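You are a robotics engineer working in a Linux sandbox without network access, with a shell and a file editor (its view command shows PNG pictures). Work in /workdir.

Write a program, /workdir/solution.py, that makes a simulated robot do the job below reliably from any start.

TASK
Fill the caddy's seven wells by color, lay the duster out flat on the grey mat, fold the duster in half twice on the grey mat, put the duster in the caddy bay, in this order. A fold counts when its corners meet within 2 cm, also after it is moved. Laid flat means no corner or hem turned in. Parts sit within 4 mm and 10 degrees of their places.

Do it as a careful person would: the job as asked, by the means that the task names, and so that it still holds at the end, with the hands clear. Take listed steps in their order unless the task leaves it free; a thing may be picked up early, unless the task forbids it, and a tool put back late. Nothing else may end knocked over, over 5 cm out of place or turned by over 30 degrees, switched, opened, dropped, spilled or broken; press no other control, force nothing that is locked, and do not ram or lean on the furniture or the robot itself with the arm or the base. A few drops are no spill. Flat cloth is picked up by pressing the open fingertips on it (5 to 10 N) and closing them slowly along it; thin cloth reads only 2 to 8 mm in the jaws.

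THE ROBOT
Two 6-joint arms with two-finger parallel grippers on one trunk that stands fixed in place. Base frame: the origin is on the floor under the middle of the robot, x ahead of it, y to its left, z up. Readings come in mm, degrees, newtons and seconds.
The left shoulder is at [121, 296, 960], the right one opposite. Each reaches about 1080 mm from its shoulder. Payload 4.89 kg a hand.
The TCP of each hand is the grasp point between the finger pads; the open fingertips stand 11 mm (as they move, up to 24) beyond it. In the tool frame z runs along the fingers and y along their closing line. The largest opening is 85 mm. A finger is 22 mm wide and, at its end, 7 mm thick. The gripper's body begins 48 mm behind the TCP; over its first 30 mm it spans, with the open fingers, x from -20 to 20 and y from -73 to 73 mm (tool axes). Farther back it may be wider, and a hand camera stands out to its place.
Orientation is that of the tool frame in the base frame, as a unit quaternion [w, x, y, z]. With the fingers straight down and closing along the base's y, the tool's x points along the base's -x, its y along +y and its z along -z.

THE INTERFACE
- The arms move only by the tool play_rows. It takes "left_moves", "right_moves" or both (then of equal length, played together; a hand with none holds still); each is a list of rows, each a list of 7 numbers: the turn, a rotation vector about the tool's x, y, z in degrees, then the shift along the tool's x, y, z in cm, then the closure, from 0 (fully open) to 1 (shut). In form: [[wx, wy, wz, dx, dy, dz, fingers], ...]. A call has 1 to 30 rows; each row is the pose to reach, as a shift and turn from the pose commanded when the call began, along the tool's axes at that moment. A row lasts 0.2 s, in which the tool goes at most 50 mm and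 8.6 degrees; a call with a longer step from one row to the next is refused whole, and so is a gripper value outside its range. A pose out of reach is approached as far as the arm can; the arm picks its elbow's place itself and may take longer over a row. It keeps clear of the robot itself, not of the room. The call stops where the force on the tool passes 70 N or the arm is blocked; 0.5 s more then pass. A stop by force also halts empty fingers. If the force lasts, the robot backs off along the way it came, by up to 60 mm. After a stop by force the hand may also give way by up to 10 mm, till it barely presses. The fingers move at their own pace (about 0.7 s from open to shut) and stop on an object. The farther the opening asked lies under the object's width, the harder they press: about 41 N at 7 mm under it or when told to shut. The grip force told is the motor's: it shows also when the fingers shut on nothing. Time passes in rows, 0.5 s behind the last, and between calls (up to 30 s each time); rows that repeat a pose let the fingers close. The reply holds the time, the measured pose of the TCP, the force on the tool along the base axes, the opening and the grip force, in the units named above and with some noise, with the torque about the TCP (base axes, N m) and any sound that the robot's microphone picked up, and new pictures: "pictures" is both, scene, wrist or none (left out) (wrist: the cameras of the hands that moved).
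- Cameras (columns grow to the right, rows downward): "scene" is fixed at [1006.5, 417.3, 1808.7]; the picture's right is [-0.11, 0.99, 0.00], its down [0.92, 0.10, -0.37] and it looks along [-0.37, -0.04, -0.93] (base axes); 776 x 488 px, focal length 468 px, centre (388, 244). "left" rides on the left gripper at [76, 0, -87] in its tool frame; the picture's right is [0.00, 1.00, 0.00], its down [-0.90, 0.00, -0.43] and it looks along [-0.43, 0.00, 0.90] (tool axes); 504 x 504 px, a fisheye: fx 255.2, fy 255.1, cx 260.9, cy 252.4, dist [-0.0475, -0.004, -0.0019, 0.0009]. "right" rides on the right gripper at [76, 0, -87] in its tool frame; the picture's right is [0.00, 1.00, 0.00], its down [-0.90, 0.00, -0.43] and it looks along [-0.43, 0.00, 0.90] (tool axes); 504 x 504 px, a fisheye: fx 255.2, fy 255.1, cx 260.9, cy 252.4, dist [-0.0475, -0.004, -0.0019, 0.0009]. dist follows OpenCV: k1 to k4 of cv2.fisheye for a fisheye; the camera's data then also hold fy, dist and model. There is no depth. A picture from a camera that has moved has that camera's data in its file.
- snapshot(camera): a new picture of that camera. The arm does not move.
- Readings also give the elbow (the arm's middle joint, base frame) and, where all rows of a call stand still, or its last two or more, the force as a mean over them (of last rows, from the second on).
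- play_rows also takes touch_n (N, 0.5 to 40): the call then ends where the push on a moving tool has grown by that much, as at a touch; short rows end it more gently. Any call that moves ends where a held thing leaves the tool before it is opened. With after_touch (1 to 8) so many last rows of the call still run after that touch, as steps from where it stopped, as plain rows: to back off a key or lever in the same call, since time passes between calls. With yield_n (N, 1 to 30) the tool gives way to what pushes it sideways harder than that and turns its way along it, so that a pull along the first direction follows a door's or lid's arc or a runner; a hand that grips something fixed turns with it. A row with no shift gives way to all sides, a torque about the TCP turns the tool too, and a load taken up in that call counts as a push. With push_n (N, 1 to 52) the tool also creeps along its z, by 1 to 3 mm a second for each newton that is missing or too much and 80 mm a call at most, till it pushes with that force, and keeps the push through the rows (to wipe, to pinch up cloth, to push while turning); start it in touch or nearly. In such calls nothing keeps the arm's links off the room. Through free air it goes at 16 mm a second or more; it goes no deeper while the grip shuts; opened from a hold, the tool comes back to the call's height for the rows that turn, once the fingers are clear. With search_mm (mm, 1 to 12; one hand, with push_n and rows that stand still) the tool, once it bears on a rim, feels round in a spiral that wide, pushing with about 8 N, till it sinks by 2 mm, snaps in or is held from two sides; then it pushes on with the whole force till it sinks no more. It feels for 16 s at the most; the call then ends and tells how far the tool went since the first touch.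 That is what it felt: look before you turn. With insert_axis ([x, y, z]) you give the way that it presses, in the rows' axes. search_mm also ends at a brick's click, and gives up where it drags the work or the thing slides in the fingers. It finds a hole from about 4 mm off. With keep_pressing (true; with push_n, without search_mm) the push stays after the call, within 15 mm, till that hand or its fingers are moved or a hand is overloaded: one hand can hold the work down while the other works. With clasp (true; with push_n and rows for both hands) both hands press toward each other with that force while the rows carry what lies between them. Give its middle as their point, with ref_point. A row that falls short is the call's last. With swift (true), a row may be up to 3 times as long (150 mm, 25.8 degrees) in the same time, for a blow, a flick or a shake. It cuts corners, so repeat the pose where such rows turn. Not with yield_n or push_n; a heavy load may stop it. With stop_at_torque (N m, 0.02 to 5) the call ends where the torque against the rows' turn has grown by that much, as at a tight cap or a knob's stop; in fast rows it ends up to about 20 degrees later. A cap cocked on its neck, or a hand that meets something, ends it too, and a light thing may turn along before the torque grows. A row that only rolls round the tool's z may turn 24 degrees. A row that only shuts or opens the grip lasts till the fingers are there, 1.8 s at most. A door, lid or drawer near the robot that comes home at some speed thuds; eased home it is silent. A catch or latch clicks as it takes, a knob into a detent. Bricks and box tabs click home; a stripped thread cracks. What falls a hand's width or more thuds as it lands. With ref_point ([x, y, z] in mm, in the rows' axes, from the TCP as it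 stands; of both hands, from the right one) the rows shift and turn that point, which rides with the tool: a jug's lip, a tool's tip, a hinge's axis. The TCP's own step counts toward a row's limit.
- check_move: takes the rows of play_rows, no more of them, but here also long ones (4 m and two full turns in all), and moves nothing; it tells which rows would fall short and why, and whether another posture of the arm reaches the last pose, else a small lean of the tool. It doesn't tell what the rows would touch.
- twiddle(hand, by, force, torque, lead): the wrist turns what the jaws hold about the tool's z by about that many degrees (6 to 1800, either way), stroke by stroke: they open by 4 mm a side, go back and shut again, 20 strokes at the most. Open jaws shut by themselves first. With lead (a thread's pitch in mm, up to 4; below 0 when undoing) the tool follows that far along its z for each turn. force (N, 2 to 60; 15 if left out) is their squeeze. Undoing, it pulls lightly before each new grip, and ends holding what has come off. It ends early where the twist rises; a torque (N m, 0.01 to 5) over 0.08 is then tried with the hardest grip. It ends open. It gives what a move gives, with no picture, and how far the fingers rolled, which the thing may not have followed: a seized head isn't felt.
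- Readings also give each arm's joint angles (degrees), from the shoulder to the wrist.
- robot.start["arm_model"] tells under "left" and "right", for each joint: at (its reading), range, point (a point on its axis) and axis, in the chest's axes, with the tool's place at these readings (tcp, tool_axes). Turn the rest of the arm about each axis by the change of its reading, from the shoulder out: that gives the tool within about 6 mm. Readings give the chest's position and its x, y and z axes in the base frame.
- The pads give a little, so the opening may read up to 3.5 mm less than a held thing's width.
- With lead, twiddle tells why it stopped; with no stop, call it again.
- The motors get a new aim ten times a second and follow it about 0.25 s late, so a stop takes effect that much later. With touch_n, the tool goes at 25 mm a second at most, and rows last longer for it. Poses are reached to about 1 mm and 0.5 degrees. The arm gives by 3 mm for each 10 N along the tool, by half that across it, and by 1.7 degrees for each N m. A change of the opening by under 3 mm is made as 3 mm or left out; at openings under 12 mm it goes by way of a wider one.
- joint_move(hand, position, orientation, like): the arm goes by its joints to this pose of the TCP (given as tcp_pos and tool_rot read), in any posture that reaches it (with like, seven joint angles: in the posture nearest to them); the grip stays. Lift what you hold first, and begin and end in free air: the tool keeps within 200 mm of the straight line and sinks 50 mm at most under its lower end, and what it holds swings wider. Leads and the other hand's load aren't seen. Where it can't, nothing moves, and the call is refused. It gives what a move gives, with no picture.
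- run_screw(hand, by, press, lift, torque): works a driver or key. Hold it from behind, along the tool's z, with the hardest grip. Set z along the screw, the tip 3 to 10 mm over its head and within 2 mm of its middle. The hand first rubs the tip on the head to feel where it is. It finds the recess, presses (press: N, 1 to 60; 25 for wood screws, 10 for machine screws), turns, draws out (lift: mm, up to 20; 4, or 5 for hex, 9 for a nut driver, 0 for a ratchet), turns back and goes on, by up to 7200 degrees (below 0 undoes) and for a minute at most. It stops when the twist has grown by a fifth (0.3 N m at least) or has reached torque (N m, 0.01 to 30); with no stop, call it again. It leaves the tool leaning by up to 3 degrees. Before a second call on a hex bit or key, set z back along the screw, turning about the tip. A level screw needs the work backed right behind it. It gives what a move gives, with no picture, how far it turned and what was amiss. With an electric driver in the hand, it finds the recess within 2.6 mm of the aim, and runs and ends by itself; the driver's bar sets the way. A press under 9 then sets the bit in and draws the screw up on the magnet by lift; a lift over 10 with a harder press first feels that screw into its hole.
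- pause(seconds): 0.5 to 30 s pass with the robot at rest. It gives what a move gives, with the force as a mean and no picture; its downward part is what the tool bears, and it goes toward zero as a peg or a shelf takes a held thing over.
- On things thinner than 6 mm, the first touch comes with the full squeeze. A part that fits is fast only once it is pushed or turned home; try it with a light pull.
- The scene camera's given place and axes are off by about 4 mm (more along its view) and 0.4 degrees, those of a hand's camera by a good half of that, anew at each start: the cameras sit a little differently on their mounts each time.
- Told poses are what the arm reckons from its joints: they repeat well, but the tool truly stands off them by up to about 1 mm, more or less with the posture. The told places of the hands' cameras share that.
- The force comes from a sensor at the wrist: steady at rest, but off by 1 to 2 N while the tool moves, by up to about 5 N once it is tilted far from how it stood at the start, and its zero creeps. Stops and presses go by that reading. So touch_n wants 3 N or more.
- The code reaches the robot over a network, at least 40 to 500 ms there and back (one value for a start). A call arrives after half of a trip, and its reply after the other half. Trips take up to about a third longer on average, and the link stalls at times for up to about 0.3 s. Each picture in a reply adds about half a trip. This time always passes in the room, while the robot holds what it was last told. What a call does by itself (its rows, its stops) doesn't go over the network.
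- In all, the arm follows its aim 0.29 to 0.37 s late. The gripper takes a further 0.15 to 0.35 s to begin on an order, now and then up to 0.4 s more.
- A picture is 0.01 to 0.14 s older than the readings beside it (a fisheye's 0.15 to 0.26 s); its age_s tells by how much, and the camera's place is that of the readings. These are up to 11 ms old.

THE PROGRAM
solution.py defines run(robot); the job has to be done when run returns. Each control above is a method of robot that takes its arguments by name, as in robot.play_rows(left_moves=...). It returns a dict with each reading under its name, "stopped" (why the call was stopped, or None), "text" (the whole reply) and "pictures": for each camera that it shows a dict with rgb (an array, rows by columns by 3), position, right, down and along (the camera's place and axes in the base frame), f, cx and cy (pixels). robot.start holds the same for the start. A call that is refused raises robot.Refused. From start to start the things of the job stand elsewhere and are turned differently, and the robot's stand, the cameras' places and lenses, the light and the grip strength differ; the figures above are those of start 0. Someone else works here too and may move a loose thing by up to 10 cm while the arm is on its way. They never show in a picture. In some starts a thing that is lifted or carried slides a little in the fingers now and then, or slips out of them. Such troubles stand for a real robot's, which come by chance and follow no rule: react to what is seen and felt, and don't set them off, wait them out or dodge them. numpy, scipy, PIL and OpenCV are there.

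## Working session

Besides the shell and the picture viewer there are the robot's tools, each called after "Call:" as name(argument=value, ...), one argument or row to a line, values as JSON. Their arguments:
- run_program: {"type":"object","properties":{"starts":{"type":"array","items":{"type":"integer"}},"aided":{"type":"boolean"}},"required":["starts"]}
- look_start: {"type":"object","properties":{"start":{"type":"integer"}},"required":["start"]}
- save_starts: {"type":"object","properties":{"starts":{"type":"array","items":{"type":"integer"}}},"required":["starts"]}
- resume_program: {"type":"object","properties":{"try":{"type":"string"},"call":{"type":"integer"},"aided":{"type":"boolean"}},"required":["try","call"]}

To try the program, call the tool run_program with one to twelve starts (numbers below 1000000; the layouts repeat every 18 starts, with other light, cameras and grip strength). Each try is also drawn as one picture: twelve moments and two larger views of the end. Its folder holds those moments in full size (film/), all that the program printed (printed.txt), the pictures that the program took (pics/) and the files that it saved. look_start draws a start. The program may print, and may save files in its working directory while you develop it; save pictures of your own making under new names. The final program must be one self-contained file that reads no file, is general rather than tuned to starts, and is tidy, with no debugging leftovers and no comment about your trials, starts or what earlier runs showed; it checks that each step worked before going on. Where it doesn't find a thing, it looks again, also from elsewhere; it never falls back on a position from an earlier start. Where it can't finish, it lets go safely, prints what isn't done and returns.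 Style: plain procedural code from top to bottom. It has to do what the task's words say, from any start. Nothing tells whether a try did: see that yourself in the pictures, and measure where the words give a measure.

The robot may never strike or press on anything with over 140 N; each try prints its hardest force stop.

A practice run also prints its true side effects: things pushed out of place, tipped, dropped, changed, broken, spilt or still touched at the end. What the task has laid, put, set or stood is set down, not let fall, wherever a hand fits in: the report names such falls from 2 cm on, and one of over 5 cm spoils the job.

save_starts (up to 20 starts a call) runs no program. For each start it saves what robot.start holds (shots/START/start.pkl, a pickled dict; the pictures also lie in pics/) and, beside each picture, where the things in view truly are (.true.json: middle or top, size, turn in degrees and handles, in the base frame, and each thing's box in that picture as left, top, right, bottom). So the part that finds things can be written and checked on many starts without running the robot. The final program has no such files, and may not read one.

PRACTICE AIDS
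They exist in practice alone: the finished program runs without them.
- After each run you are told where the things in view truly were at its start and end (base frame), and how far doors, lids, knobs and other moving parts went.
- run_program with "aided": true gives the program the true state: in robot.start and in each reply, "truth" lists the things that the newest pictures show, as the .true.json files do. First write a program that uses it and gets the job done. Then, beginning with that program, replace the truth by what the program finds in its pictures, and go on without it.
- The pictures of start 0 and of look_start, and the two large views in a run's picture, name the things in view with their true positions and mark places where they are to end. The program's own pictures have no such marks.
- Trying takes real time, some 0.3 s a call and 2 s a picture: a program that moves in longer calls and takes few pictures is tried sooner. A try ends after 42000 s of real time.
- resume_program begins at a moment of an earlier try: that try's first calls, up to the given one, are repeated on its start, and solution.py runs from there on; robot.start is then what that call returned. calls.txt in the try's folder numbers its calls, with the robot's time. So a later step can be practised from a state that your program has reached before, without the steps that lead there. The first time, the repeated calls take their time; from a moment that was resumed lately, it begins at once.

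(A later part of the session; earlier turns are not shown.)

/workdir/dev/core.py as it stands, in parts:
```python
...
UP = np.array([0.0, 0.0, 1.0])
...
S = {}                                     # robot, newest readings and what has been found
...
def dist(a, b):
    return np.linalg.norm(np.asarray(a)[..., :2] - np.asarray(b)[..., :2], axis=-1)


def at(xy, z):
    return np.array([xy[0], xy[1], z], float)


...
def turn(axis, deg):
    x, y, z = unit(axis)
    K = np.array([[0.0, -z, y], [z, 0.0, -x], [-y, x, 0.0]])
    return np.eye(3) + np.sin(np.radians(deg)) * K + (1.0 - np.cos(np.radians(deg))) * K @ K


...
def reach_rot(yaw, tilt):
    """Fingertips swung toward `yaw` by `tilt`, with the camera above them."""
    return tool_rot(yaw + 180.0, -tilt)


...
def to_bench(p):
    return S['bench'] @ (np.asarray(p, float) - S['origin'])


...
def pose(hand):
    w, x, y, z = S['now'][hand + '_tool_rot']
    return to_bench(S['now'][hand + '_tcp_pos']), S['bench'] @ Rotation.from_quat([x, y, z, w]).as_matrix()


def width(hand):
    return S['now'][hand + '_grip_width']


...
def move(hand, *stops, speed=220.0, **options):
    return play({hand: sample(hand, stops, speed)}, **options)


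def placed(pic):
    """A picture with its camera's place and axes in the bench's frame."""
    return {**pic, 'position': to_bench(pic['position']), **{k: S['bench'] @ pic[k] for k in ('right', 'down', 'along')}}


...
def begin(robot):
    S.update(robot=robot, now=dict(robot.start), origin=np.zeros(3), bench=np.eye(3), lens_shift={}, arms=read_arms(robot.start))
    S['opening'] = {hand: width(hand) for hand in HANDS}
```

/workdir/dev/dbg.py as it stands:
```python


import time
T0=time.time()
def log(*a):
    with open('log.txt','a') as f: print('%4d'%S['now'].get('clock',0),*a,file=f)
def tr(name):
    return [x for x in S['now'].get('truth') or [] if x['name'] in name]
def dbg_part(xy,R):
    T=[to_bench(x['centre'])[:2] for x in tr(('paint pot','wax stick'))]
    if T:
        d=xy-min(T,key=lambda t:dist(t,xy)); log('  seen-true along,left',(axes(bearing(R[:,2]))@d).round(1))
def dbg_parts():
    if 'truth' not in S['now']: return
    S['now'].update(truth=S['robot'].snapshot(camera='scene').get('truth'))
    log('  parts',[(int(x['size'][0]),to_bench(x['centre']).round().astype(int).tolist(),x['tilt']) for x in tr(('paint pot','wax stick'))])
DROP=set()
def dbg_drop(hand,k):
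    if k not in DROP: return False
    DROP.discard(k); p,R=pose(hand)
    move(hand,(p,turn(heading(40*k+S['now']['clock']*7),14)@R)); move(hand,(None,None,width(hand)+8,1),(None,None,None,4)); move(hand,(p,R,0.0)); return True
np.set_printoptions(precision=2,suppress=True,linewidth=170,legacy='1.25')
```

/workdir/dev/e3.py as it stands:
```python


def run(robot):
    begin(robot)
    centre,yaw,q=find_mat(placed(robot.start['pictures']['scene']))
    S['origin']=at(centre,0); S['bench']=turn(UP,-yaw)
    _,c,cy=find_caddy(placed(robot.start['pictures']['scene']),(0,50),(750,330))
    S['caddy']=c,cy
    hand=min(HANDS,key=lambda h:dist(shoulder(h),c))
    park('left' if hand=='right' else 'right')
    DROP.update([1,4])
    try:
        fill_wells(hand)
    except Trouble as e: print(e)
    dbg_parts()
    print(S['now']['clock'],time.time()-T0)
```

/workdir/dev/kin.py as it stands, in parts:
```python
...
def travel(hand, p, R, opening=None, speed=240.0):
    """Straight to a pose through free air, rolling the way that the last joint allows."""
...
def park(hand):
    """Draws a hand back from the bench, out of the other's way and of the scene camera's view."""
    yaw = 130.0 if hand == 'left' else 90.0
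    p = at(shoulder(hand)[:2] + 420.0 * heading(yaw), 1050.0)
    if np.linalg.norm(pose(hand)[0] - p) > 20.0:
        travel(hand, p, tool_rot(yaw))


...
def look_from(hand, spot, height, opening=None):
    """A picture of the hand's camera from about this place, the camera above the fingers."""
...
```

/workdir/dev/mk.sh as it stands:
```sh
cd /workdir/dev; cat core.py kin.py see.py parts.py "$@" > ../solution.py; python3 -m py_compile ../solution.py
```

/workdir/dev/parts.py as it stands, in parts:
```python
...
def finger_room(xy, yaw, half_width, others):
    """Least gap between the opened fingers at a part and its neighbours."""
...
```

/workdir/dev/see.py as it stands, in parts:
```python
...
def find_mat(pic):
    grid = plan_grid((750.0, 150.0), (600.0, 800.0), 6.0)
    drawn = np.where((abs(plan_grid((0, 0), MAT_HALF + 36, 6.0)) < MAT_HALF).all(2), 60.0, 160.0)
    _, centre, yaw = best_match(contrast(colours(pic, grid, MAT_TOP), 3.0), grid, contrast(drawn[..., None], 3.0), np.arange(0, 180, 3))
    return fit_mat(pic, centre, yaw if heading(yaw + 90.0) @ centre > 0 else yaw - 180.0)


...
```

Call:
run_program(
  starts=[0,3],
  aided=true,
)

```text
start 0: the program crashed; ended at 46 s after 31 calls; force stops 0; side effects: tu cherry is still touched; picture: runs/021_start0/film.png
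truly, at the start (base frame, mm): paint pot middle [902.0, 544.0, 746.0], turned -174.0 degrees; paint pot middle [1018.0, 430.0, 746.0], turned 88.0 degrees; paint pot middle [834.0, 450.0, 746.0], turned -53.0 degrees; wax stick middle [976.0, 555.0, 745.0], turned -111.0 degrees; wax stick middle [899.0, 426.0, 745.0], turned 79.0 degrees; wax stick middle [957.0, 597.0, 745.0], turned 116.0 degrees; wax stick middle [907.0, 341.0, 745.0], turned 9.0 degrees; duster middle [750.0, 270.0, 736.0], its own corners [[678.0, 295.0, 721.0], [650.0, 208.0, 721.0], [849.0, 327.0, 722.0], [785.0, 398.0, 722.0]], 35% lying open; grey mat top [582.0, 547.0, 722.0], turned -45.0 degrees; caddy bay top [862.0, 108.0, 726.0], turned -45.0 degrees
truly, at the end (base frame, mm): paint pot middle [902.0, 544.0, 746.0], turned -174.0 degrees; paint pot middle [1018.0, 430.0, 746.0], turned 88.0 degrees; paint pot middle [1048.0, 197.0, 752.0], turned -65.0 degrees; wax stick middle [976.0, 555.0, 745.0], turned -111.0 degrees; wax stick middle [900.0, 425.0, 809.0], turned 79.0 degrees; wax stick middle [957.0, 597.0, 745.0], turned 116.0 degrees; wax stick middle [907.0, 341.0, 745.0], turned 9.0 degrees; duster middle [750.0, 270.0, 736.0], its own corners [[678.0, 295.0, 721.0], [650.0, 208.0, 721.0], [849.0, 327.0, 722.0], [785.0, 398.0, 722.0]], 35% lying open; grey mat top [582.0, 547.0, 722.0], turned -45.0 degrees; caddy bay top [862.0, 108.0, 726.0], turned -45.0 degrees; touch-up caddy middle [906.0, 152.0, 738.0], turned -45.0 degrees
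Traceback (most recent call last):
  File "solution.py", line 795, in run
    fill_wells(hand)
    ~~~~~~~~~~^^^^^^
  File "solution.py", line 743, in fill_wells
    if pick_part(hand, radius, xy, R) and not dbg_drop(hand, k): #DBG
                                              ~~~~~~~~^^^^^^^^^
  File "solution.py", line 781, in dbg_drop
    move(hand,(p,turn(heading(40*k+S['now']['clock']*7),14)@R)); move(hand,(None,None,width(hand)+8,1),(None,None,None,4)); move(hand,(p,R,0.0)); return True
                 ~~~~^^^^^^^^^^^^^^^^^^^^^^^^^^^^^^^^^^^^^^
  File "solution.py", line 56, in turn
    x, y, z = unit(axis)
    ^^^^^^^
ValueError: not enough values to unpack (expected 3, got 2)

start 3: the program crashed; ended at 50 s after 31 calls; force stops 0; side effects: tu cherry is still touched; picture: runs/021_start3/film.png
truly, at the start (base frame, mm): paint pot middle [931.0, -249.0, 746.0], turned -151.0 degrees; paint pot middle [926.0, -325.0, 746.0], turned 73.0 degrees; paint pot middle [1018.0, -252.0, 746.0], turned 13.0 degrees; wax stick middle [869.0, -263.0, 745.0], turned -116.0 degrees; wax stick middle [827.0, -264.0, 745.0], turned -18.0 degrees; wax stick middle [1026.0, -364.0, 745.0], turned 45.0 degrees; wax stick middle [830.0, -346.0, 745.0], turned -105.0 degrees; duster middle [654.0, -272.0, 735.0], its own corners [[638.0, -208.0, 721.0], [557.0, -256.0, 721.0], [773.0, -309.0, 721.0], [727.0, -180.0, 722.0]], 32% lying open; grey mat top [798.0, 25.0, 722.0], turned -90.0 degrees; caddy bay top [686.0, -483.0, 726.0], turned -90.0 degrees; touch-up caddy middle [748.0, -483.0, 738.0], turned -90.0 degrees
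truly, at the end (base frame, mm): paint pot middle [931.0, -249.0, 746.0], turned -151.0 degrees; paint pot middle [926.0, -325.0, 746.0], turned 73.0 degrees; paint pot middle [1018.0, -252.0, 746.0], turned 13.0 degrees; wax stick middle [869.0, -263.0, 745.0], turned -116.0 degrees; wax stick middle [828.0, -263.0, 810.0], turned -18.0 degrees; wax stick middle [1026.0, -364.0, 745.0], turned 45.0 degrees; wax stick middle [817.0, -557.0, 751.0], turned -123.0 degrees; duster middle [654.0, -272.0, 735.0], its own corners [[638.0, -208.0, 721.0], [557.0, -256.0, 721.0], [773.0, -309.0, 721.0], [727.0, -180.0, 722.0]], 32% lying open; grey mat top [798.0, 25.0, 722.0], turned -90.0 degrees; caddy bay top [686.0, -483.0, 726.0], turned -90.0 degrees; touch-up caddy middle [748.0, -483.0, 738.0], turned -90.0 degrees
Traceback (most recent call last):
  File "solution.py", line 795, in run
    fill_wells(hand)
    ~~~~~~~~~~^^^^^^
  File "solution.py", line 743, in fill_wells
    if pick_part(hand, radius, xy, R) and not dbg_drop(hand, k): #DBG
                                              ~~~~~~~~^^^^^^^^^
  File "solution.py", line 781, in dbg_drop
    move(hand,(p,turn(heading(40*k+S['now']['clock']*7),14)@R)); move(hand,(None,None,width(hand)+8,1),(None,None,None,4)); move(hand,(p,R,0.0)); return True
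                 ~~~~^^^^^^^^^^^^^^^^^^^^^^^^^^^^^^^^^^^^^^
  File "solution.py", line 56, in turn
    x, y, z = unit(axis)
    ^^^^^^^
ValueError: not enough values to unpack (expected 3, got 2)
```

```bash
cd /workdir/dev; sed -i "s/turn(heading(40\*k+S\['now'\]\['clock'\]\*7),14)/turn(at(heading(40*k+S['now']['clock']*7),0),14)/" dbg.py; sh mk.sh dbg.py e3.py; cat ../runs/021_start0/log.txt
```

```text
   9 true_up left 0.95 {'left': array([2.4, 0. , 0. ])}
  11 sight_caddy 0.87 [500.  40.] 0.0
  11 read_caddy 7 [501.32  39.03] 0.02 738.2 [[192.0, 213.0, 211.0], [58.0, 110.0, 83.0], [30.0, 66.0, 108.0], [192.0, 183.0, 91.0], [103.0, 39.0, 29.0], [66.0, 48.0, 25.0], [3.0, 6.0, 6.0]]
  14 survey 62 [(0, [223.0, 222.0], 0.83, -0.79, -0.35), (1, [383.0, 219.0], 0.5, -0.47, -0.18), (2, [240.0, 109.0], 0.91, -0.5, 0.0), (3, [267.0, 279.0], 0.84, -0.64, -0.28), (4, [303.0, 138.0], 0.89, -0.72, -0.35), (5, [224.0, 295.0], 0.87, -0.77, -0.49), (6, [366.0, 86.0], 0.76, -0.3, -0.13)]
  14  plan 2 [ 0.8 18.   6.  35. ]
  18  close [242.6  109.65] 18.6 1.0
  18   colour 2 [0.72 0.5  0.22  inf  inf  inf  inf]
  18   seen-true along,left [ 1.8 -0.2]
  28  well [3.41 0.3 ] 19.7 0.96
  33  peck [0. 0.] 726.2 38.8
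  36  plan 4 [ 0.4 18.   0.  35. ]
  39  close [306.96 138.64] 8.9 1.0
  39   colour 4 [ inf  inf  inf 0.68 0.08 0.32 0.98]
  39   seen-true along,left [ 3.1 -0.5]
```

Call:
run_program(
  starts=[0,3],
  aided=true,
)

```text
start 0: the program ran to its end; ended at 303 s after 172 calls; force stops 0; side effects: none; picture: runs/022_start0/film.png
truly, at the start (base frame, mm): paint pot middle [902.0, 544.0, 746.0], turned -174.0 degrees; paint pot middle [1018.0, 430.0, 746.0], turned 88.0 degrees; paint pot middle [834.0, 450.0, 746.0], turned -53.0 degrees; wax stick middle [976.0, 555.0, 745.0], turned -111.0 degrees; wax stick middle [899.0, 426.0, 745.0], turned 79.0 degrees; wax stick middle [957.0, 597.0, 745.0], turned 116.0 degrees; wax stick middle [907.0, 341.0, 745.0], turned 9.0 degrees; duster middle [750.0, 270.0, 736.0], its own corners [[678.0, 295.0, 721.0], [650.0, 208.0, 721.0], [849.0, 327.0, 722.0], [785.0, 398.0, 722.0]], 35% lying open; grey mat top [582.0, 547.0, 722.0], turned -45.0 degrees; caddy bay top [862.0, 108.0, 726.0], turned -45.0 degrees
truly, at the end (base frame, mm): paint pot middle [952.0, 294.0, 752.0], turned 169.0 degrees; paint pot middle [1000.0, 246.0, 752.0], turned 71.0 degrees; paint pot middle [1047.0, 198.0, 752.0], turned -66.0 degrees; wax stick middle [901.0, 253.0, 751.0], turned -140.0 degrees; wax stick middle [936.0, 218.0, 751.0], turned 111.0 degrees; wax stick middle [972.0, 183.0, 751.0], turned 110.0 degrees; wax stick middle [1007.0, 147.0, 751.0], turned -2.0 degrees; duster middle [750.0, 270.0, 736.0], its own corners [[678.0, 295.0, 721.0], [650.0, 208.0, 721.0], [849.0, 327.0, 722.0], [785.0, 398.0, 722.0]], 35% lying open; grey mat top [582.0, 547.0, 722.0], turned -45.0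 degrees; caddy bay top [862.0, 108.0, 726.0], turned -45.0 degrees; touch-up caddy middle [906.0, 152.0, 738.0], turned -45.0 degrees
302.9 340.8502070903778

start 3: the program ran to its end; ended at 962 s after 574 calls; force stops 0; side effects: none; picture: runs/022_start3/film.png
truly, at the start (base frame, mm): paint pot middle [931.0, -249.0, 746.0], turned -151.0 degrees; paint pot middle [926.0, -325.0, 746.0], turned 73.0 degrees; paint pot middle [1018.0, -252.0, 746.0], turned 13.0 degrees; wax stick middle [869.0, -263.0, 745.0], turned -116.0 degrees; wax stick middle [827.0, -264.0, 745.0], turned -18.0 degrees; wax stick middle [1026.0, -364.0, 745.0], turned 45.0 degrees; wax stick middle [830.0, -346.0, 745.0], turned -105.0 degrees; duster middle [654.0, -272.0, 735.0], its own corners [[638.0, -208.0, 721.0], [557.0, -256.0, 721.0], [773.0, -309.0, 721.0], [727.0, -180.0, 722.0]], 32% lying open; grey mat top [798.0, 25.0, 722.0], turned -90.0 degrees; caddy bay top [686.0, -483.0, 726.0], turned -90.0 degrees; touch-up caddy middle [748.0, -483.0, 738.0], turned -90.0 degrees
truly, at the end (base frame, mm): paint pot middle [932.0, -249.0, 746.0], turned -151.0 degrees; paint pot middle [944.0, -372.0, 739.0], turned 24.0 degrees; paint pot middle [1018.0, -252.0, 746.0], turned 13.0 degrees; wax stick middle [817.0, -443.0, 751.0], turned 88.0 degrees; wax stick middle [809.0, -492.0, 751.0], turned -19.0 degrees; wax stick middle [1026.0, -364.0, 745.0], turned 45.0 degrees; wax stick middle [791.0, -591.0, 751.0], turned -3.0 degrees; duster middle [654.0, -272.0, 735.0], its own corners [[638.0, -208.0, 721.0], [557.0, -256.0, 721.0], [773.0, -309.0, 721.0], [727.0, -180.0, 722.0]], 32% lying open; grey mat top [798.0, 25.0,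 722.0], turned -90.0 degrees; caddy bay top [676.0, -495.0, 726.0], turned -100.0 degrees; touch-up caddy middle [737.0, -506.0, 738.0], turned -100.0 degrees
4 of the wells are not filled
962.1 908.0890831947327
```

```bash
cd /workdir; grep -v colour runs/022_start0/log.txt | cut -c1-260; echo; grep -v colour runs/022_start3/log.txt | cut -c1-230 | head -70
```

```text
   9 true_up left 0.94 {'left': array([2.1, 0. , 0. ])}
  11 sight_caddy 0.89 [500.  40.] 0.0
  11 read_caddy 7 [500.91  39.33] 0.0 738.1 [[198.0, 218.0, 215.0], [62.0, 117.0, 89.0], [32.0, 69.0, 114.0], [193.0, 184.0, 91.0], [106.0, 41.0, 30.0], [67.0, 49.0, 26.0], [3.0, 7.0, 7.0]]
  14 survey 62 [(0, [222.0, 222.0], 0.83, -0.81, -0.34), (1, [382.0, 220.0], 0.52, -0.46, -0.19), (2, [239.0, 109.0], 0.91, -0.53, 0.0), (3, [266.0, 279.0], 0.81, -0.64, -0.29), (4, [302.0, 138.0], 0.9, -0.79, -0.32), (5, [223.0, 296.0], 0.87, -0.8, -0.43), (6
  14  plan 2 [ 0.8 18.   6.  35. ]
  18  close [242.5  109.99] 18.6 1.0
  18   seen-true along,left [1.8 0.2]
  28  well [3.55 0.11] 19.62 0.96
  33  peck [0. 0.] 729.4 38.8
  36  plan 4 [ 0.4 18.   0.  35. ]
  40  close [306.83 138.88] 8.9 1.0
  40   seen-true along,left [ 3.  -0.2]
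  51 LOST 4 [301.11 137.06] 0.0
  51   parts [(39, [223, 224, 746], 0), (39, [385, 225, 746], 0), (39, [570, 81, 752], 0), (19, [267, 284, 745], 0), (19, [254, 95, 730], 90), (19, [224, 300, 745], 0), (19, [370, 84, 745], 0)]
  54 survey 330 [(0, [223.0, 221.0], 0.81, -0.73, -0.53), (1, [379.0, 225.0], 0.6, -0.56, -0.48), (3, [266.0, 279.0], 0.8, -0.73, -0.52), (4, [252.0, 95.0], 0.83, -0.72, -0.57), (5, [224.0, 295.0], 0.88, -0.71, -0.51), (6, [367.0, 85.0], 0.78, -0.33, -0.17)]
  54  plan 4 [ 0.2 18.   0.  35. ]
  66  close [247.11  87.42] 8.2 0.42
  66  lying 0.84 [255.11  96.06] 42.5
  66  relocate [  2.4 180.    0.   19. ]
  94  close [ -65.07 -102.75] 9.1 0.51
  94  lying 0.93 [-71. -90.] 140.0
 123  plan 4 [ 0.2 48.   0.  35. ]
 132  close [-68.19 -86.94] 9.3 1.0
 132   seen-true along,left [ 2.5 -0.1]
 144  well [0.14 0.02] 10.02 0.99
 149  peck [0. 0.] 724.2 18.8
 152  plan 0 [ 0.1 24.   6.  35. ]
 157  close [224.85 224.98] 18.9 1.0
 157   seen-true along,left [2.4 0.2]
 167  well [0.23 0.78] 19.71 0.94
 172  peck [0. 0.] 726.0 38.8
 175  plan 6 [ 0.5 12.   0.  35. ]
 178  close [371.68  84.29] 8.8 1.0
 178   seen-true along,left [2.3 0.3]
 187  well [-0.4  -0.99] 10.06 1.0
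 192  peck [0. 0.] 726.3 18.8
 195  plan 5 [15.9 84.  78.  35. ]
 206  close [225.19 303.57] 8.9 1.0
 206   seen-true along,left [ 3.4 -0.5]
 217  well [-1.38  2.98] 9.95 0.94
 222  peck [0. 0.] 725.9 18.8
 225  plan 3 [ 5. 36.  6. 35.]
 238  close [270.06 285.45] 8.7 0.93
 238   seen-true along,left [ 3.1 -0.3]
 248  well [ 1.54 -2.3 ] 9.92 0.99
 253  peck [0. 0.] 726.5 18.8
 256  plan 1 [ 0.6 12.   0.  35. ]
 259  close [387.64 225.57] 18.6 0.99
 259   seen-true along,left [2.4 0.2]
 271 LOST 1 [381.98 224.5 ] 0.0
 271   parts [(39, [435, 82, 752], 0), (39, [372, 217, 746], 0), (39, [570, 81, 752], 0), (19, [427, 17, 751], 0), (19, [477, 17, 751], 0), (19, [527, 17, 751], 0), (19, [577, 17, 751], 0)]
 275 survey 40 [(1, [371.0, 218.0], 0.55, -0.52, -0.42)]
 275  plan 1 [ 0.6 12.   0.  35. ]
 283  close [374.3  217.79] 18.6 1.0
 283   seen-true along,left [2.5 0.1]
 292  well [ 0.01 -0.54] 19.57 0.93
 297  peck [0. 0.] 725.5 38.8
 302 sight_caddy 0.55 [499.6  39.4] 0.0
 302   parts [(39, [435, 82, 752], 0), (39, [502, 82, 752], 0), (39, [570, 81, 752], 0), (19, [427, 17, 751], 0), (19, [477, 17, 751], 0), (19, [527, 17, 751], 0), (19, [577, 17, 751], 0)]

  10 true_up right 0.72 {'right': array([2., 0., 0.])}
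  13 sight_caddy 0.92 [510.  40.] 0.0
  13 read_caddy 7 [509.67  40.6 ] -0.34 740.2 [[190.0, 205.0, 203.0], [69.0, 122.0, 94.0], [40.0, 78.0, 127.0], [192.0, 181.0, 92.0], [110.0, 41.0, 30.0], [77.0, 54.0, 28.0], [3.0, 6.0, 6.0]]
  16 survey 45 [(0, [277.0, 132.0], 0.82, -0.71, -0.47), (1, [353.0, 130.0], 0.57, -0.41, -0.03), (2, [281.0, 217.0], 0.69, -0.39, 0.0), (3, [290.0, 71.0], 0.9, -0.82, -0.06), (4, [290.0, 29.0], 0.85, -0.49, -0.31), (5, [389.0, 22
  16  plan 6 [ 0.2 48.  30.  35. ]
  20  close [374.78  34.22] 8.8 1.0
  20   seen-true along,left [1.5 0.4]
  27 SHORT stopped in row 3 (right hand): the held thing left the tool; the comma []
  27 LOST 6 [371.09  30.31] 0.0
  27   parts [(39, [278, 134, 746], 0), (39, [354, 129, 746], 0), (39, [281, 221, 746], 0), (19, [291, 72, 745], 0), (19, [292, 30, 745], 0), (19, [393, 229, 745], 0), (19, [375, 68, 730], 90)]
  30 survey 367 [(0, [277.0, 131.0], 0.67, -0.52, -0.45), (1, [352.0, 126.0], 0.53, -0.29, -0.27), (2, [281.0, 214.0], 0.65, -0.33, -0.31), (3, [291.0, 68.0], 0.85, -0.75, -0.42), (4, [291.0, 28.0], 0.93, -0.58, -0.27), (5, [389.0
  30  plan 6 [ 0.3 48.  30.  35. ]
  44  close [377.41  58.17] 9.5 0.46
  44  lying 0.9 [376.09  69.31] 92.5
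  44  relocate [  2.4 180.    0.   19. ]
  73  close [  55.89 -100.17] 7.4 0.44
  73  lying 0.7 [ 67. -86.] 22.5
  95  plan 6 [ 0.2 72.  30.  35. ]
  99  close [ 67.33 -85.48] 9.1 0.97
  99   seen-true along,left [1.3 0.7]
 108 SHORT stopped in row 6 (right hand): the held thing left the tool; the comma []
 108 LOST 6 [239.3  -59.33] 0.0
 108   parts [(39, [278, 134, 746], 0), (39, [354, 129, 746], 0), (39, [281, 221, 746], 0), (19, [291, 72, 745], 0), (19, [292, 30, 745], 0), (19, [393, 229, 745], 0), (19, [171, -68, 747], 0)]
 111 survey 371 [(0, [276.0, 132.0], 0.66, -0.55, -0.45), (1, [350.0, 129.0], 0.51, -0.35, -0.31), (3, [290.0, 69.0], 0.71, -0.61, -0.43), (4, [288.0, 27.0], 0.85, -0.58, -0.29), (5, [456.0, -201.0], 0.55, -0.29, -0.29), (6, [170.
 111  plan 6 [ 0.4 66.  30.  35. ]
 125  close [170.3  -67.03] 9.0 0.96
 125   seen-true along,left [1.  0.9]
 137  well [2.32 1.71] 9.77 0.99
 142  peck [0. 0.] 726.5 18.8
 145  plan 5 [ 0.4 42.  36.  35. ]
 148  close [ 442.41 -196.78] 7.1 0.49
 148  lying 0.67 [ 472.3  -183.33] -2.5
 148  lying 0.64 [ 441.3  -198.33] 170.0
 148  relocate [ 2.4  0.   0.  19. ]
 164  plan 5 [ 0.2 42.  36.  35. ]
 172  close [ 426.61 -191.63] 7.3 0.43
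 172  lying 0.66 [ 466.3  -184.33] 170.0
 172  lying 0.63 [ 462.3  -164.33] 170.0
 172  plan 4 [ 0.4 54.  36.  35. ]
 175  close [292.59  31.88] 8.9 1.0
 175   seen-true along,left [1.7 0.6]
 187 LOST 4 [288.98  27.96] 0.0
 187   parts [(39, [278, 135, 746], 0), (39, [354, 129, 746], 0), (39, [281, 221, 746], 0), (19, [344, 66, 730], 90), (19, [290, 44, 745], 0), (19, [393, 229, 745], 0), (19, [619, -7, 751], 0)]
 191 survey 326 [(0, [276.0, 132.0], 0.72, -0.52, -0.43), (1, [348.0, 129.0], 0.5, -0.28, -0.23), (2, [280.0, 222.0], 0.63, -0.3, -0.28), (3, [341.0, 63.0], 0.83, -0.79, -0.64), (4, [288.0, 41.0], 0.92, -0.54, -0.22), (5, [393.0, 
 191  plan 4 [ 0.4 54.  36.  35. ]
 205  close [290.63  45.14] 8.8 1.0
 205   seen-true along,left [1.1 0.2]
 215  well [1.96 0.42] 10.57 0.39
 218 sight_caddy 0.8 [547.    27.32] 350.0
 218  plan 4 [ 0.1 54.  36.  35. ]
 221  well [2.55 2.31] 9.76 0.92
 226  peck [0. 0.] 726.2 19.2
 230  plan 3 [ 0.4 48.  42.  35. ]
 234  close [340.46  54.78] 8.1 0.49
 234  lying 0.87 [344.98  66.96] 70.0
 234  relocate [  2.4 180.    0.   19. ]
 268  close [ 82.89 -95.76] 7.9 0.49
 268  lying 0.91 [ 69. -90.] 20.0
 298  plan 3 [ 0.2 72.  42.  35. ]
 307  close [ 69.1  -88.75] 9.5 1.0
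 307   seen-true along,left [ 1.3 -0.2]
 318  well [ 0.07 -0.02] 9.84 0.9
 324  peck [0. 0.] 724.4 18.8
 327  plan 1 [ 0.3 48.  36.  35. ]
 330  close [354.21 130.49] 18.7 0.92
 330   seen-true along,left [1.7 0.6]
 338 SHORT stopped in row 3 (right hand): the held thing left the tool; the comma []
 338 LOST 1 [350.2 125.9] 27.6
 338   parts [(39, [278, 135, 746], 0), (39, [401, 147, 739], 89), (39, [281, 221, 746], 0), (19, [471, 19, 751], 0), (19, [520, 11, 751], 0), (19, [393, 229, 745], 0), (19, [619, -7, 751], 0)]
 341 survey 246 [(0, [277.0, 132.0], 0.71, -0.54, -0.39), (1, [179.0, 188.0], 0.49, -0.15, -0.15), (2, [280.0, 218.0], 0.69, -0.29, -0.17), (5, [389.0, 224.0], 0.82, -0.7, -0.49)]
```

```bash
cd /workdir; grep -v colour runs/022_start3/log.txt | cut -c1-200 | sed -n '71,135p'; sed -n 14,24p runs/022_start3/calls.txt | cut -c1-300; ls runs/022_start3
```

```text
 341  plan 1 [ 0.4 60.  36.  35. ]
 356  close [181.34 198.05] 17.8 0.36
 356  lying 0.51 [173.2 200.9] -2.5
 356  relocate [132.6  90.   24.   52. ]
 367  plan 1 [ 0.3 60.  36.  35. ]
 370  close [180.45 201.26] 17.8 0.33
 370  lying 0.53 [180.2 193.9] 87.5
 370  relocate [131.6   0.   24.   39. ]
 380  plan 1 [ 0.4 60.  36.  35. ]
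 383  close [180.99 199.6 ] 18.4 0.4
 383  lying 0.52 [182.2 191.9] 87.5
 383  relocate [130.9   0.   12.   39. ]
 394  plan 1 [ 0.4 60.  36.  35. ]
 397  close [182.99 199.95] 17.2 0.35
 397  lying 0.52 [184.2 193.9] 90.0
 397  relocate [134.   0.  12.  39.]
 408  plan 1 [ 0.4 60.  36.  35. ]
 411  close [182.61 199.44] 18.2 0.38
 411  lying 0.53 [182.2 192.9] 87.5
 411  relocate [131.9   0.   24.   39. ]
 422  plan 1 [ 0.4 60.  36.  35. ]
 424  close [182.54 200.5 ] 17.6 0.39
 424  lying 0.52 [177.2 202.9] 0.0
 424  relocate [138.2  90.   24.   52. ]
 436  plan 1 [ 0.4 60.  36.  35. ]
 438  close [181.64 201.64] 17.9 0.35
 438  lying 0.51 [173.2 201.9] 0.0
 438  relocate [137.7  90.   24.   52. ]
 449  plan 1 [ 0.3 60.  36.  35. ]
 452  close [181.04 202.7 ] 17.1 0.35
 452  lying 0.56 [230.2 140.9] 75.0
 452  lying 0.52 [180.2 195.9] 87.5
 452  relocate [131.7   0.   24.   39. ]
 463  plan 1 [ 0.4 60.  36.  35. ]
 465  close [181.72 200.26] 17.6 0.31
 465  lying 0.52 [175.2 200.9] -5.0
 465  relocate [27.7 90.  24.  52. ]
 476  plan 1 [ 0.4 60.  36.  35. ]
 479  close [181.57 202.19] 17.1 0.5
 479  lying 0.52 [232.2 139.9] 80.0
 479  lying 0.52 [181.2 195.9] 85.0
 479  relocate [26.7  0.  24.  39. ]
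 490  plan 1 [ 0.4 60.  36.  35. ]
 492  close [182.32 200.22] 17.9 0.39
 492  lying 0.53 [183.2 191.9] 95.0
 492  relocate [144.2   0.   12.   39. ]
 496 SHORT  ['each, approached as far as the arm can: row 1 (row 1: joint 6 at its end (1 is at the shoulder); short by 26.0 mm and 3.0 degrees)']
 504 SHORT  ['each, approached as far as the arm can: row 3 (row 3: joint 6 at its end (1 is at the shoulder); short by 10.0 mm and 2.0 degrees)']
 504  plan 1 [ 0.4 60.  36.  35. ]
 507  close [183.03 199.79] 17.2 0.43
 507  lying 0.52 [181.2 191.9] 90.0
 507  relocate [133.6   0.   12.   39. ]
 518  plan 1 [ 0.4 60.  36.  35. ]
 522  close [182.38 199.36] 17.5 0.49
 522  lying 0.52 [173.2 200.9] 2.5
 522  relocate [142.8  90.   24.   52. ]
 533  plan 1 [ 0.3 60.  36.  35. ]
 536  close [180.3  201.15] 17.8 0.36
 536  lying 0.52 [231.2 140.9] 80.0
 536  lying 0.51 [183.2 195.9] 90.0
 536  relocate [133.9   0.   12.   39. ]
 547  plan 1 [ 0.4 60.  36.  35. ]
 550  close [182.73 199.75] 18.5 0.24
 550  lying 0.52 [181.2 194.9] 87.5
 550  relocate [131.8   0.   24.   39. ]
14 22.3 s play_rows
15 24.4 s play_rows
16 26.0 s play_rows
17 27.5 s play_rows
18 27.6 s snapshot
19 29.7 s play_rows
20 30.7 s play_rows
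21 30.9 s snapshot
22 43.2 s play_rows
23 44.2 s play_rows
24 44.4 s snapshot
calls.txt
film
film.png
log.txt
pics
printed.txt
solution.py
```

View /workdir/runs/022_start3/film.png

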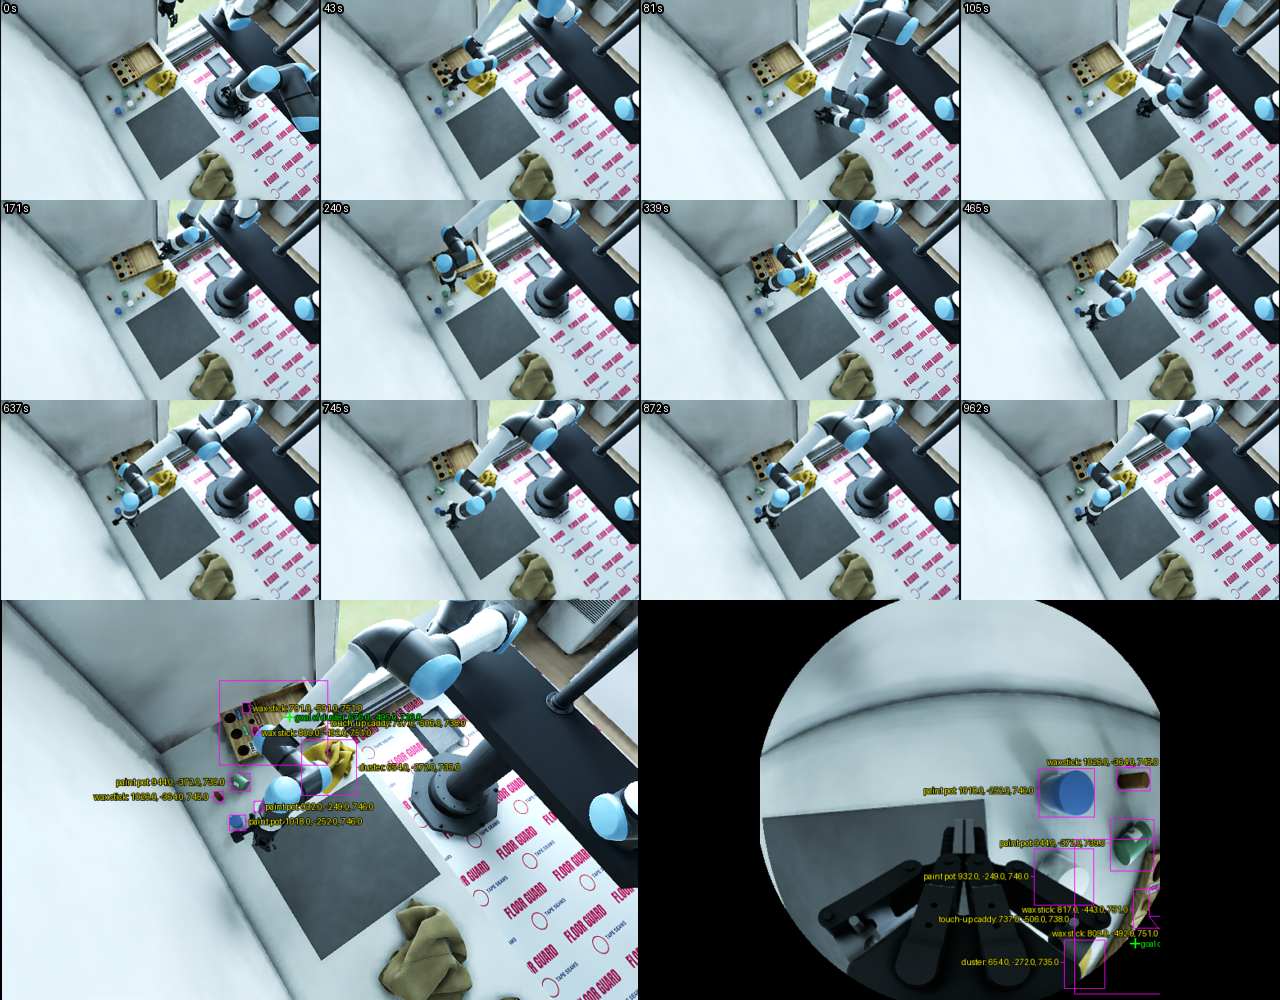

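```bash
cd /workdir/dev; cat > e4.py <<'EOF'


def run(robot):
    begin(robot)
    centre,yaw,q=find_mat(placed(robot.start['pictures']['scene']))
    S['origin']=at(centre,0); S['bench']=turn(UP,-yaw)
    hand='right'; park('left')
    def parts():
        S['now'].update(truth=S['robot'].snapshot(camera=hand).get('truth'))
        return [(x['size'][0]/2,to_bench(x['centre']),x['tilt']) for x in tr(('paint pot','wax stick'))]
    look_from(hand,np.array([320.,120.]),1050.,85.)
    P=parts()
    for n in range(16):
        up=[x for x in P if x[2]<5 and x[1][2]<750 and x[1][1]<200]
        if not up: break
        r,c,_=min(up,key=lambda x:x[1][1])
        others=[(x[1][:2],x[0]) for x in P if dist(x[1],c)>3]
        yaw=max(range(0,91,10),key=lambda a:finger_room(c[:2],a,r,others))
        R=reach_rot(yaw,20.); p=at(c,750.)
        travel(hand,p+80*UP,R,2*r+16); move(hand,(p,R),speed=100); move(hand,(None,None,0.0))
        def rel():
            P=parts(); q=pose(hand)[0]; x=min(P,key=lambda x:np.linalg.norm(x[1]-q)) if P else None
            return None if x is None else ((x[1]-q).round().astype(int).tolist(),x[2],width(hand))
        a=rel(); ok=move(hand,(p+64*UP,R),speed=110); b=rel(); c2=None
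        if ok:
            ok=move(hand,(p+64*UP+[-120,-40,0],R),(p+64*UP,R),speed=160); c2=rel()
        log(n,r,a,b,c2)
        if ok: move(hand,(p+20*UP,R)); move(hand,(p-5*UP,R,None,8),touch_n=4); move(hand,(None,None,2*r+16,3))
        move(hand,(at(pose(hand)[0],900),R,85.)); P=parts()
EOF
sh mk.sh dbg.py e4.py
```

```text
(no output)
```

Call:
run_program(
  starts=[3],
  aided=true,
)

```text
start 3: the program ran to its end; ended at 136 s after 133 calls; force stops 0; side effects: none; picture: runs/023_start3/film.png
truly, at the start (base frame, mm): paint pot middle [931.0, -249.0, 746.0], turned -151.0 degrees; paint pot middle [926.0, -325.0, 746.0], turned 73.0 degrees; paint pot middle [1018.0, -252.0, 746.0], turned 13.0 degrees; wax stick middle [869.0, -263.0, 745.0], turned -116.0 degrees; wax stick middle [827.0, -264.0, 745.0], turned -18.0 degrees; wax stick middle [1026.0, -364.0, 745.0], turned 45.0 degrees; wax stick middle [830.0, -346.0, 745.0], turned -105.0 degrees; duster middle [654.0, -272.0, 735.0], its own corners [[638.0, -208.0, 721.0], [557.0, -256.0, 721.0], [773.0, -309.0, 721.0], [727.0, -180.0, 722.0]], 32% lying open; grey mat top [798.0, 25.0, 722.0], turned -90.0 degrees; caddy bay top [686.0, -483.0, 726.0], turned -90.0 degrees; touch-up caddy middle [748.0, -483.0, 738.0], turned -90.0 degrees
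truly, at the end (base frame, mm): paint pot middle [931.0, -249.0, 746.0], turned -151.0 degrees; paint pot middle [926.0, -325.0, 746.0], turned 73.0 degrees; paint pot middle [1018.0, -252.0, 746.0], turned 13.0 degrees; wax stick middle [869.0, -263.0, 745.0], turned -116.0 degrees; wax stick middle [827.0, -264.0, 745.0], turned -18.0 degrees; wax stick middle [1026.0, -364.0, 745.0], turned 45.0 degrees; wax stick middle [830.0, -346.0, 745.0], turned -105.0 degrees; duster middle [654.0, -272.0, 735.0], its own corners [[638.0, -208.0, 721.0], [557.0, -256.0, 721.0], [773.0, -309.0, 721.0], [727.0, -180.0, 722.0]], 32% lying open; grey mat top [798.0, 25.0, 722.0], turned -90.0 degrees; caddy bay top [686.0, -483.0, 726.0], turned -90.0 degrees; touch-up caddy middle [748.0, -483.0, 738.0], turned -90.0 degrees
```

```bash
cd /workdir; cat runs/023_start3/log.txt | cut -c1-200
```

```text
  12 SHORT  ['each, approached as far as the arm can: row 3 (row 3: joint 6 at its end (1 is at the shoulder); short by 21.0 mm and 3.0 degrees)']
  13 SHORT  ['reach, approached as far as the arm can: row 3 (row 3: joint 6 at its end (1 is at the shoulder); short by 9.0 mm and 1.0 degrees)']
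  16 SHORT  ['reach, approached as far as the arm can: row 1 (row 1: joint 6 at its end (1 is at the shoulder); short by 7.0 mm and 3.0 degrees)']
  16 0 9.5 ([3, 5, -64], 0, 0.0) ([4, 3, -65], 0, 0.0) None
  18 SHORT  ['each, approached as far as the arm can: row 2 (row 2: joint 6 at its end (1 is at the shoulder); short by 20.0 mm and 2.0 degrees)']
  20 SHORT  ['each, approached as far as the arm can: row 1 (row 1: joint 6 at its end (1 is at the shoulder); short by 16.0 mm and 3.0 degrees)']
  21 SHORT  ['each, approached as far as the arm can: row 3 (row 3: joint 6 at its end (1 is at the shoulder); short by 19.0 mm and 2.0 degrees)']
  24 SHORT  ['reach, approached as far as the arm can: row 1 (row 1: joint 6 at its end (1 is at the shoulder); short by 8.0 mm and 3.0 degrees)']
  24 1 9.5 ([6, 2, -62], 0, 0.0) ([6, 2, -64], 0, 0.0) None
  26 SHORT  ['each, approached as far as the arm can: row 2 (row 2: joint 6 at its end (1 is at the shoulder); short by 20.0 mm and 2.0 degrees)']
  28 SHORT  ['each, approached as far as the arm can: row 1 (row 1: joint 6 at its end (1 is at the shoulder); short by 16.0 mm and 3.0 degrees)']
  29 SHORT  ['each, approached as far as the arm can: row 3 (row 3: joint 6 at its end (1 is at the shoulder); short by 19.0 mm and 2.0 degrees)']
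  32 SHORT  ['reach, approached as far as the arm can: row 1 (row 1: joint 6 at its end (1 is at the shoulder); short by 8.0 mm and 2.0 degrees)']
  32 2 9.5 ([6, 1, -61], 0, 0.0) ([6, 1, -63], 0, 0.0) None
  34 SHORT  ['each, approached as far as the arm can: row 2 (row 2: joint 6 at its end (1 is at the shoulder); short by 10.0 mm and 1.0 degrees)']
  36 SHORT  ['each, approached as far as the arm can: row 1 (row 1: joint 6 at its end (1 is at the shoulder); short by 21.0 mm and 2.0 degrees)']
  37 SHORT  ['each, approached as far as the arm can: row 3 (row 3: joint 6 at its end (1 is at the shoulder); short by 20.0 mm and 2.0 degrees)']
  40 SHORT  ['reach, approached as far as the arm can: row 1 (row 1: joint 6 at its end (1 is at the shoulder); short by 7.0 mm and 2.0 degrees)']
  40 3 9.5 ([7, 1, -64], 0, 0.0) ([6, 0, -66], 0, 0.0) None
  41 SHORT  ['each, approached as far as the arm can: row 2 (row 2: joint 6 at its end (1 is at the shoulder); short by 10.0 mm and 1.0 degrees)']
  43 SHORT  ['each, approached as far as the arm can: row 1 (row 1: joint 6 at its end (1 is at the shoulder); short by 22.0 mm and 3.0 degrees)']
  45 SHORT  ['reach, approached as far as the arm can: row 3 (row 3: joint 6 at its end (1 is at the shoulder); short by 9.0 mm and 1.0 degrees)']
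  47 SHORT  ['reach, approached as far as the arm can: row 1 (row 1: joint 6 at its end (1 is at the shoulder); short by 8.0 mm and 3.0 degrees)']
  47 4 9.5 ([7, 0, -63], 0, 0.0) ([7, 1, -65], 0, 0.0) None
  50 SHORT  ['each, approached as far as the arm can: row 2 (row 2: joint 6 at its end (1 is at the shoulder); short by 20.0 mm and 2.0 degrees)']
  51 SHORT  ['each, approached as far as the arm can: row 1 (row 1: joint 6 at its end (1 is at the shoulder); short by 18.0 mm and 3.0 degrees)']
  53 SHORT  ['each, approached as far as the arm can: row 3 (row 3: joint 6 at its end (1 is at the shoulder); short by 20.0 mm and 2.0 degrees)']
  56 SHORT  ['reach, approached as far as the arm can: row 1 (row 1: joint 6 at its end (1 is at the shoulder); short by 8.0 mm and 3.0 degrees)']
  56 5 9.5 ([7, 0, -62], 0, 0.0) ([7, 0, -64], 0, 0.0) None
  57 SHORT  ['each, approached as far as the arm can: row 2 (row 2: joint 6 at its end (1 is at the shoulder); short by 10.0 mm and 2.0 degrees)']
  59 SHORT  ['each, approached as far as the arm can: row 1 (row 1: joint 6 at its end (1 is at the shoulder); short by 21.0 mm and 3.0 degrees)']
  60 SHORT  ['each, approached as far as the arm can: row 3 (row 3: joint 6 at its end (1 is at the shoulder); short by 20.0 mm and 2.0 degrees)']
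  63 SHORT  ['reach, approached as far as the arm can: row 1 (row 1: joint 6 at its end (1 is at the shoulder); short by 7.0 mm and 3.0 degrees)']
  63 6 9.5 ([7, 0, -65], 0, 0.0) ([6, 1, -66], 0, 0.0) None
  65 SHORT  ['each, approached as far as the arm can: row 2 (row 2: joint 6 at its end (1 is at the shoulder); short by 10.0 mm and 1.0 degrees)']
  67 SHORT  ['each, approached as far as the arm can: row 1 (row 1: joint 6 at its end (1 is at the shoulder); short by 21.0 mm and 3.0 degrees)']
  69 SHORT  ['reach, approached as far as the arm can: row 3 (row 3: joint 6 at its end (1 is at the shoulder); short by 9.0 mm and 1.0 degrees)']
  71 SHORT  ['reach, approached as far as the arm can: row 1 (row 1: joint 6 at its end (1 is at the shoulder); short by 8.0 mm and 3.0 degrees)']
  71 7 9.5 ([7, 0, -63], 0, 0.0) ([6, 0, -65], 0, 0.0) None
  73 SHORT  ['each, approached as far as the arm can: row 2 (row 2: joint 6 at its end (1 is at the shoulder); short by 20.0 mm and 2.0 degrees)']
  75 SHORT  ['each, approached as far as the arm can: row 1 (row 1: joint 6 at its end (1 is at the shoulder); short by 19.0 mm and 3.0 degrees)']
  76 SHORT  ['each, approached as far as the arm can: row 3 (row 3: joint 6 at its end (1 is at the shoulder); short by 20.0 mm and 2.0 degrees)']
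  79 SHORT  ['reach, approached as far as the arm can: row 1 (row 1: joint 6 at its end (1 is at the shoulder); short by 9.0 mm and 3.0 degrees)']
  79 8 9.5 ([7, 0, -62], 0, 0.0) ([7, 1, -64], 0, 0.0) None
  80 SHORT  ['each, approached as far as the arm can: row 2 (row 2: joint 6 at its end (1 is at the shoulder); short by 20.0 mm and 2.0 degrees)']
  82 SHORT  ['each, approached as far as the arm can: row 1 (row 1: joint 6 at its end (1 is at the shoulder); short by 18.0 mm and 3.0 degrees)']
  84 SHORT  ['each, approached as far as the arm can: row 3 (row 3: joint 6 at its end (1 is at the shoulder); short by 20.0 mm and 2.0 degrees)']
  86 SHORT  ['reach, approached as far as the arm can: row 1 (row 1: joint 6 at its end (1 is at the shoulder); short by 9.0 mm and 3.0 degrees)']
  86 9 9.5 ([7, 0, -62], 0, 0.0) ([6, 1, -64], 0, 0.0) None
  88 SHORT  ['each, approached as far as the arm can: row 2 (row 2: joint 6 at its end (1 is at the shoulder); short by 10.0 mm and 1.0 degrees)']
  90 SHORT  ['each, approached as far as the arm can: row 1 (row 1: joint 6 at its end (1 is at the shoulder); short by 21.0 mm and 3.0 degrees)']
  91 SHORT  ['each, approached as far as the arm can: row 3 (row 3: joint 6 at its end (1 is at the shoulder); short by 20.0 mm and 2.0 degrees)']
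  94 SHORT  ['reach, approached as far as the arm can: row 1 (row 1: joint 6 at its end (1 is at the shoulder); short by 7.0 mm and 3.0 degrees)']
  94 10 9.5 ([7, 0, -65], 0, 0.0) ([6, 1, -66], 0, 0.0) None
  96 SHORT  ['each, approached as far as the arm can: row 2 (row 2: joint 6 at its end (1 is at the shoulder); short by 10.0 mm and 1.0 degrees)']
  98 SHORT  ['each, approached as far as the arm can: row 1 (row 1: joint 6 at its end (1 is at the shoulder); short by 22.0 mm and 3.0 degrees)']
  99 SHORT  ['reach, approached as far as the arm can: row 3 (row 3: joint 6 at its end (1 is at the shoulder); short by 9.0 mm and 1.0 degrees)']
 102 SHORT  ['reach, approached as far as the arm can: row 1 (row 1: joint 6 at its end (1 is at the shoulder); short by 8.0 mm and 2.0 degrees)']
 102 11 9.5 ([7, 0, -64], 0, 0.0) ([7, 0, -65], 0, 0.0) None
 104 SHORT  ['each, approached as far as the arm can: row 2 (row 2: joint 6 at its end (1 is at the shoulder); short by 10.0 mm and 1.0 degrees)']
 106 SHORT  ['each, approached as far as the arm can: row 1 (row 1: joint 6 at its end (1 is at the shoulder); short by 22.0 mm and 3.0 degrees)']
 107 SHORT  ['reach, approached as far as the arm can: row 3 (row 3: joint 6 at its end (1 is at the shoulder); short by 9.0 mm and 1.0 degrees)']
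 110 SHORT  ['reach, approached as far as the arm can: row 1 (row 1: joint 6 at its end (1 is at the shoulder); short by 8.0 mm and 2.0 degrees)']
 110 12 9.5 ([7, 1, -63], 0, 0.0) ([6, 0, -65], 0, 0.0) None
 112 SHORT  ['each, approached as far as the arm can: row 2 (row 2: joint 6 at its end (1 is at the shoulder); short by 10.0 mm and 1.0 degrees)']
 114 SHORT  ['each, approached as far as the arm can: row 1 (row 1: joint 6 at its end (1 is at the shoulder); short by 21.0 mm and 3.0 degrees)']
 115 SHORT  ['reach, approached as far as the arm can: row 3 (row 3: joint 6 at its end (1 is at the shoulder); short by 9.0 mm and 1.0 degrees)']
 118 SHORT  ['reach, approached as far as the arm can: row 1 (row 1: joint 6 at its end (1 is at the shoulder); short by 8.0 mm and 2.0 degrees)']
 118 13 9.5 ([7, 1, -64], 0, 0.0) ([7, 0, -64], 0, 0.0) None
 120 SHORT  ['each, approached as far as the arm can: row 2 (row 2: joint 6 at its end (1 is at the shoulder); short by 10.0 mm and 1.0 degrees)']
 122 SHORT  ['each, approached as far as the arm can: row 1 (row 1: joint 6 at its end (1 is at the shoulder); short by 21.0 mm and 3.0 degrees)']
 123 SHORT  ['each, approached as far as the arm can: row 3 (row 3: joint 6 at its end (1 is at the shoulder); short by 20.0 mm and 2.0 degrees)']
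 126 SHORT  ['reach, approached as far as the arm can: row 1 (row 1: joint 6 at its end (1 is at the shoulder); short by 7.0 mm and 2.0 degrees)']
 126 14 9.5 ([7, 1, -65], 0, 0.0) ([7, 1, -66], 0, 0.0) None
 127 SHORT  ['each, approached as far as the arm can: row 2 (row 2: joint 6 at its end (1 is at the shoulder); short by 10.0 mm and 1.0 degrees)']
 129 SHORT  ['each, approached as far as the arm can: row 1 (row 1: joint 6 at its end (1 is at the shoulder); short by 22.0 mm and 3.0 degrees)']
 131 SHORT  ['reach, approached as far as the arm can: row 3 (row 3: joint 6 at its end (1 is at the shoulder); short by 9.0 mm and 1.0 degrees)']
 134 SHORT  ['reach, approached as far as the arm can: row 1 (row 1: joint 6 at its end (1 is at the shoulder); short by 8.0 mm and 2.0 degrees)']
 134 15 9.5 ([7, 1, -63], 0, 0.0) ([6, 0, -65], 0, 0.0) None
 136 SHORT  ['each, approached as far as the arm can: row 2 (row 2: joint 6 at its end (1 is at the shoulder); short by 10.0 mm and 1.0 degrees)']
```

```bash
cd /workdir/dev; sed -i "s/yaw=max(range(0,91,10),key=lambda a:finger_room(c\[:2\],a,r,others))/yaw=max([a for a in range(0,81,10) if margin(hand,at(c,750.),reach_rot(a,20.))>20],key=lambda a:finger_room(c[:2],a,r,others))/" e4.py; sh mk.sh dbg.py e4.py
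```

```text
(no output)
```

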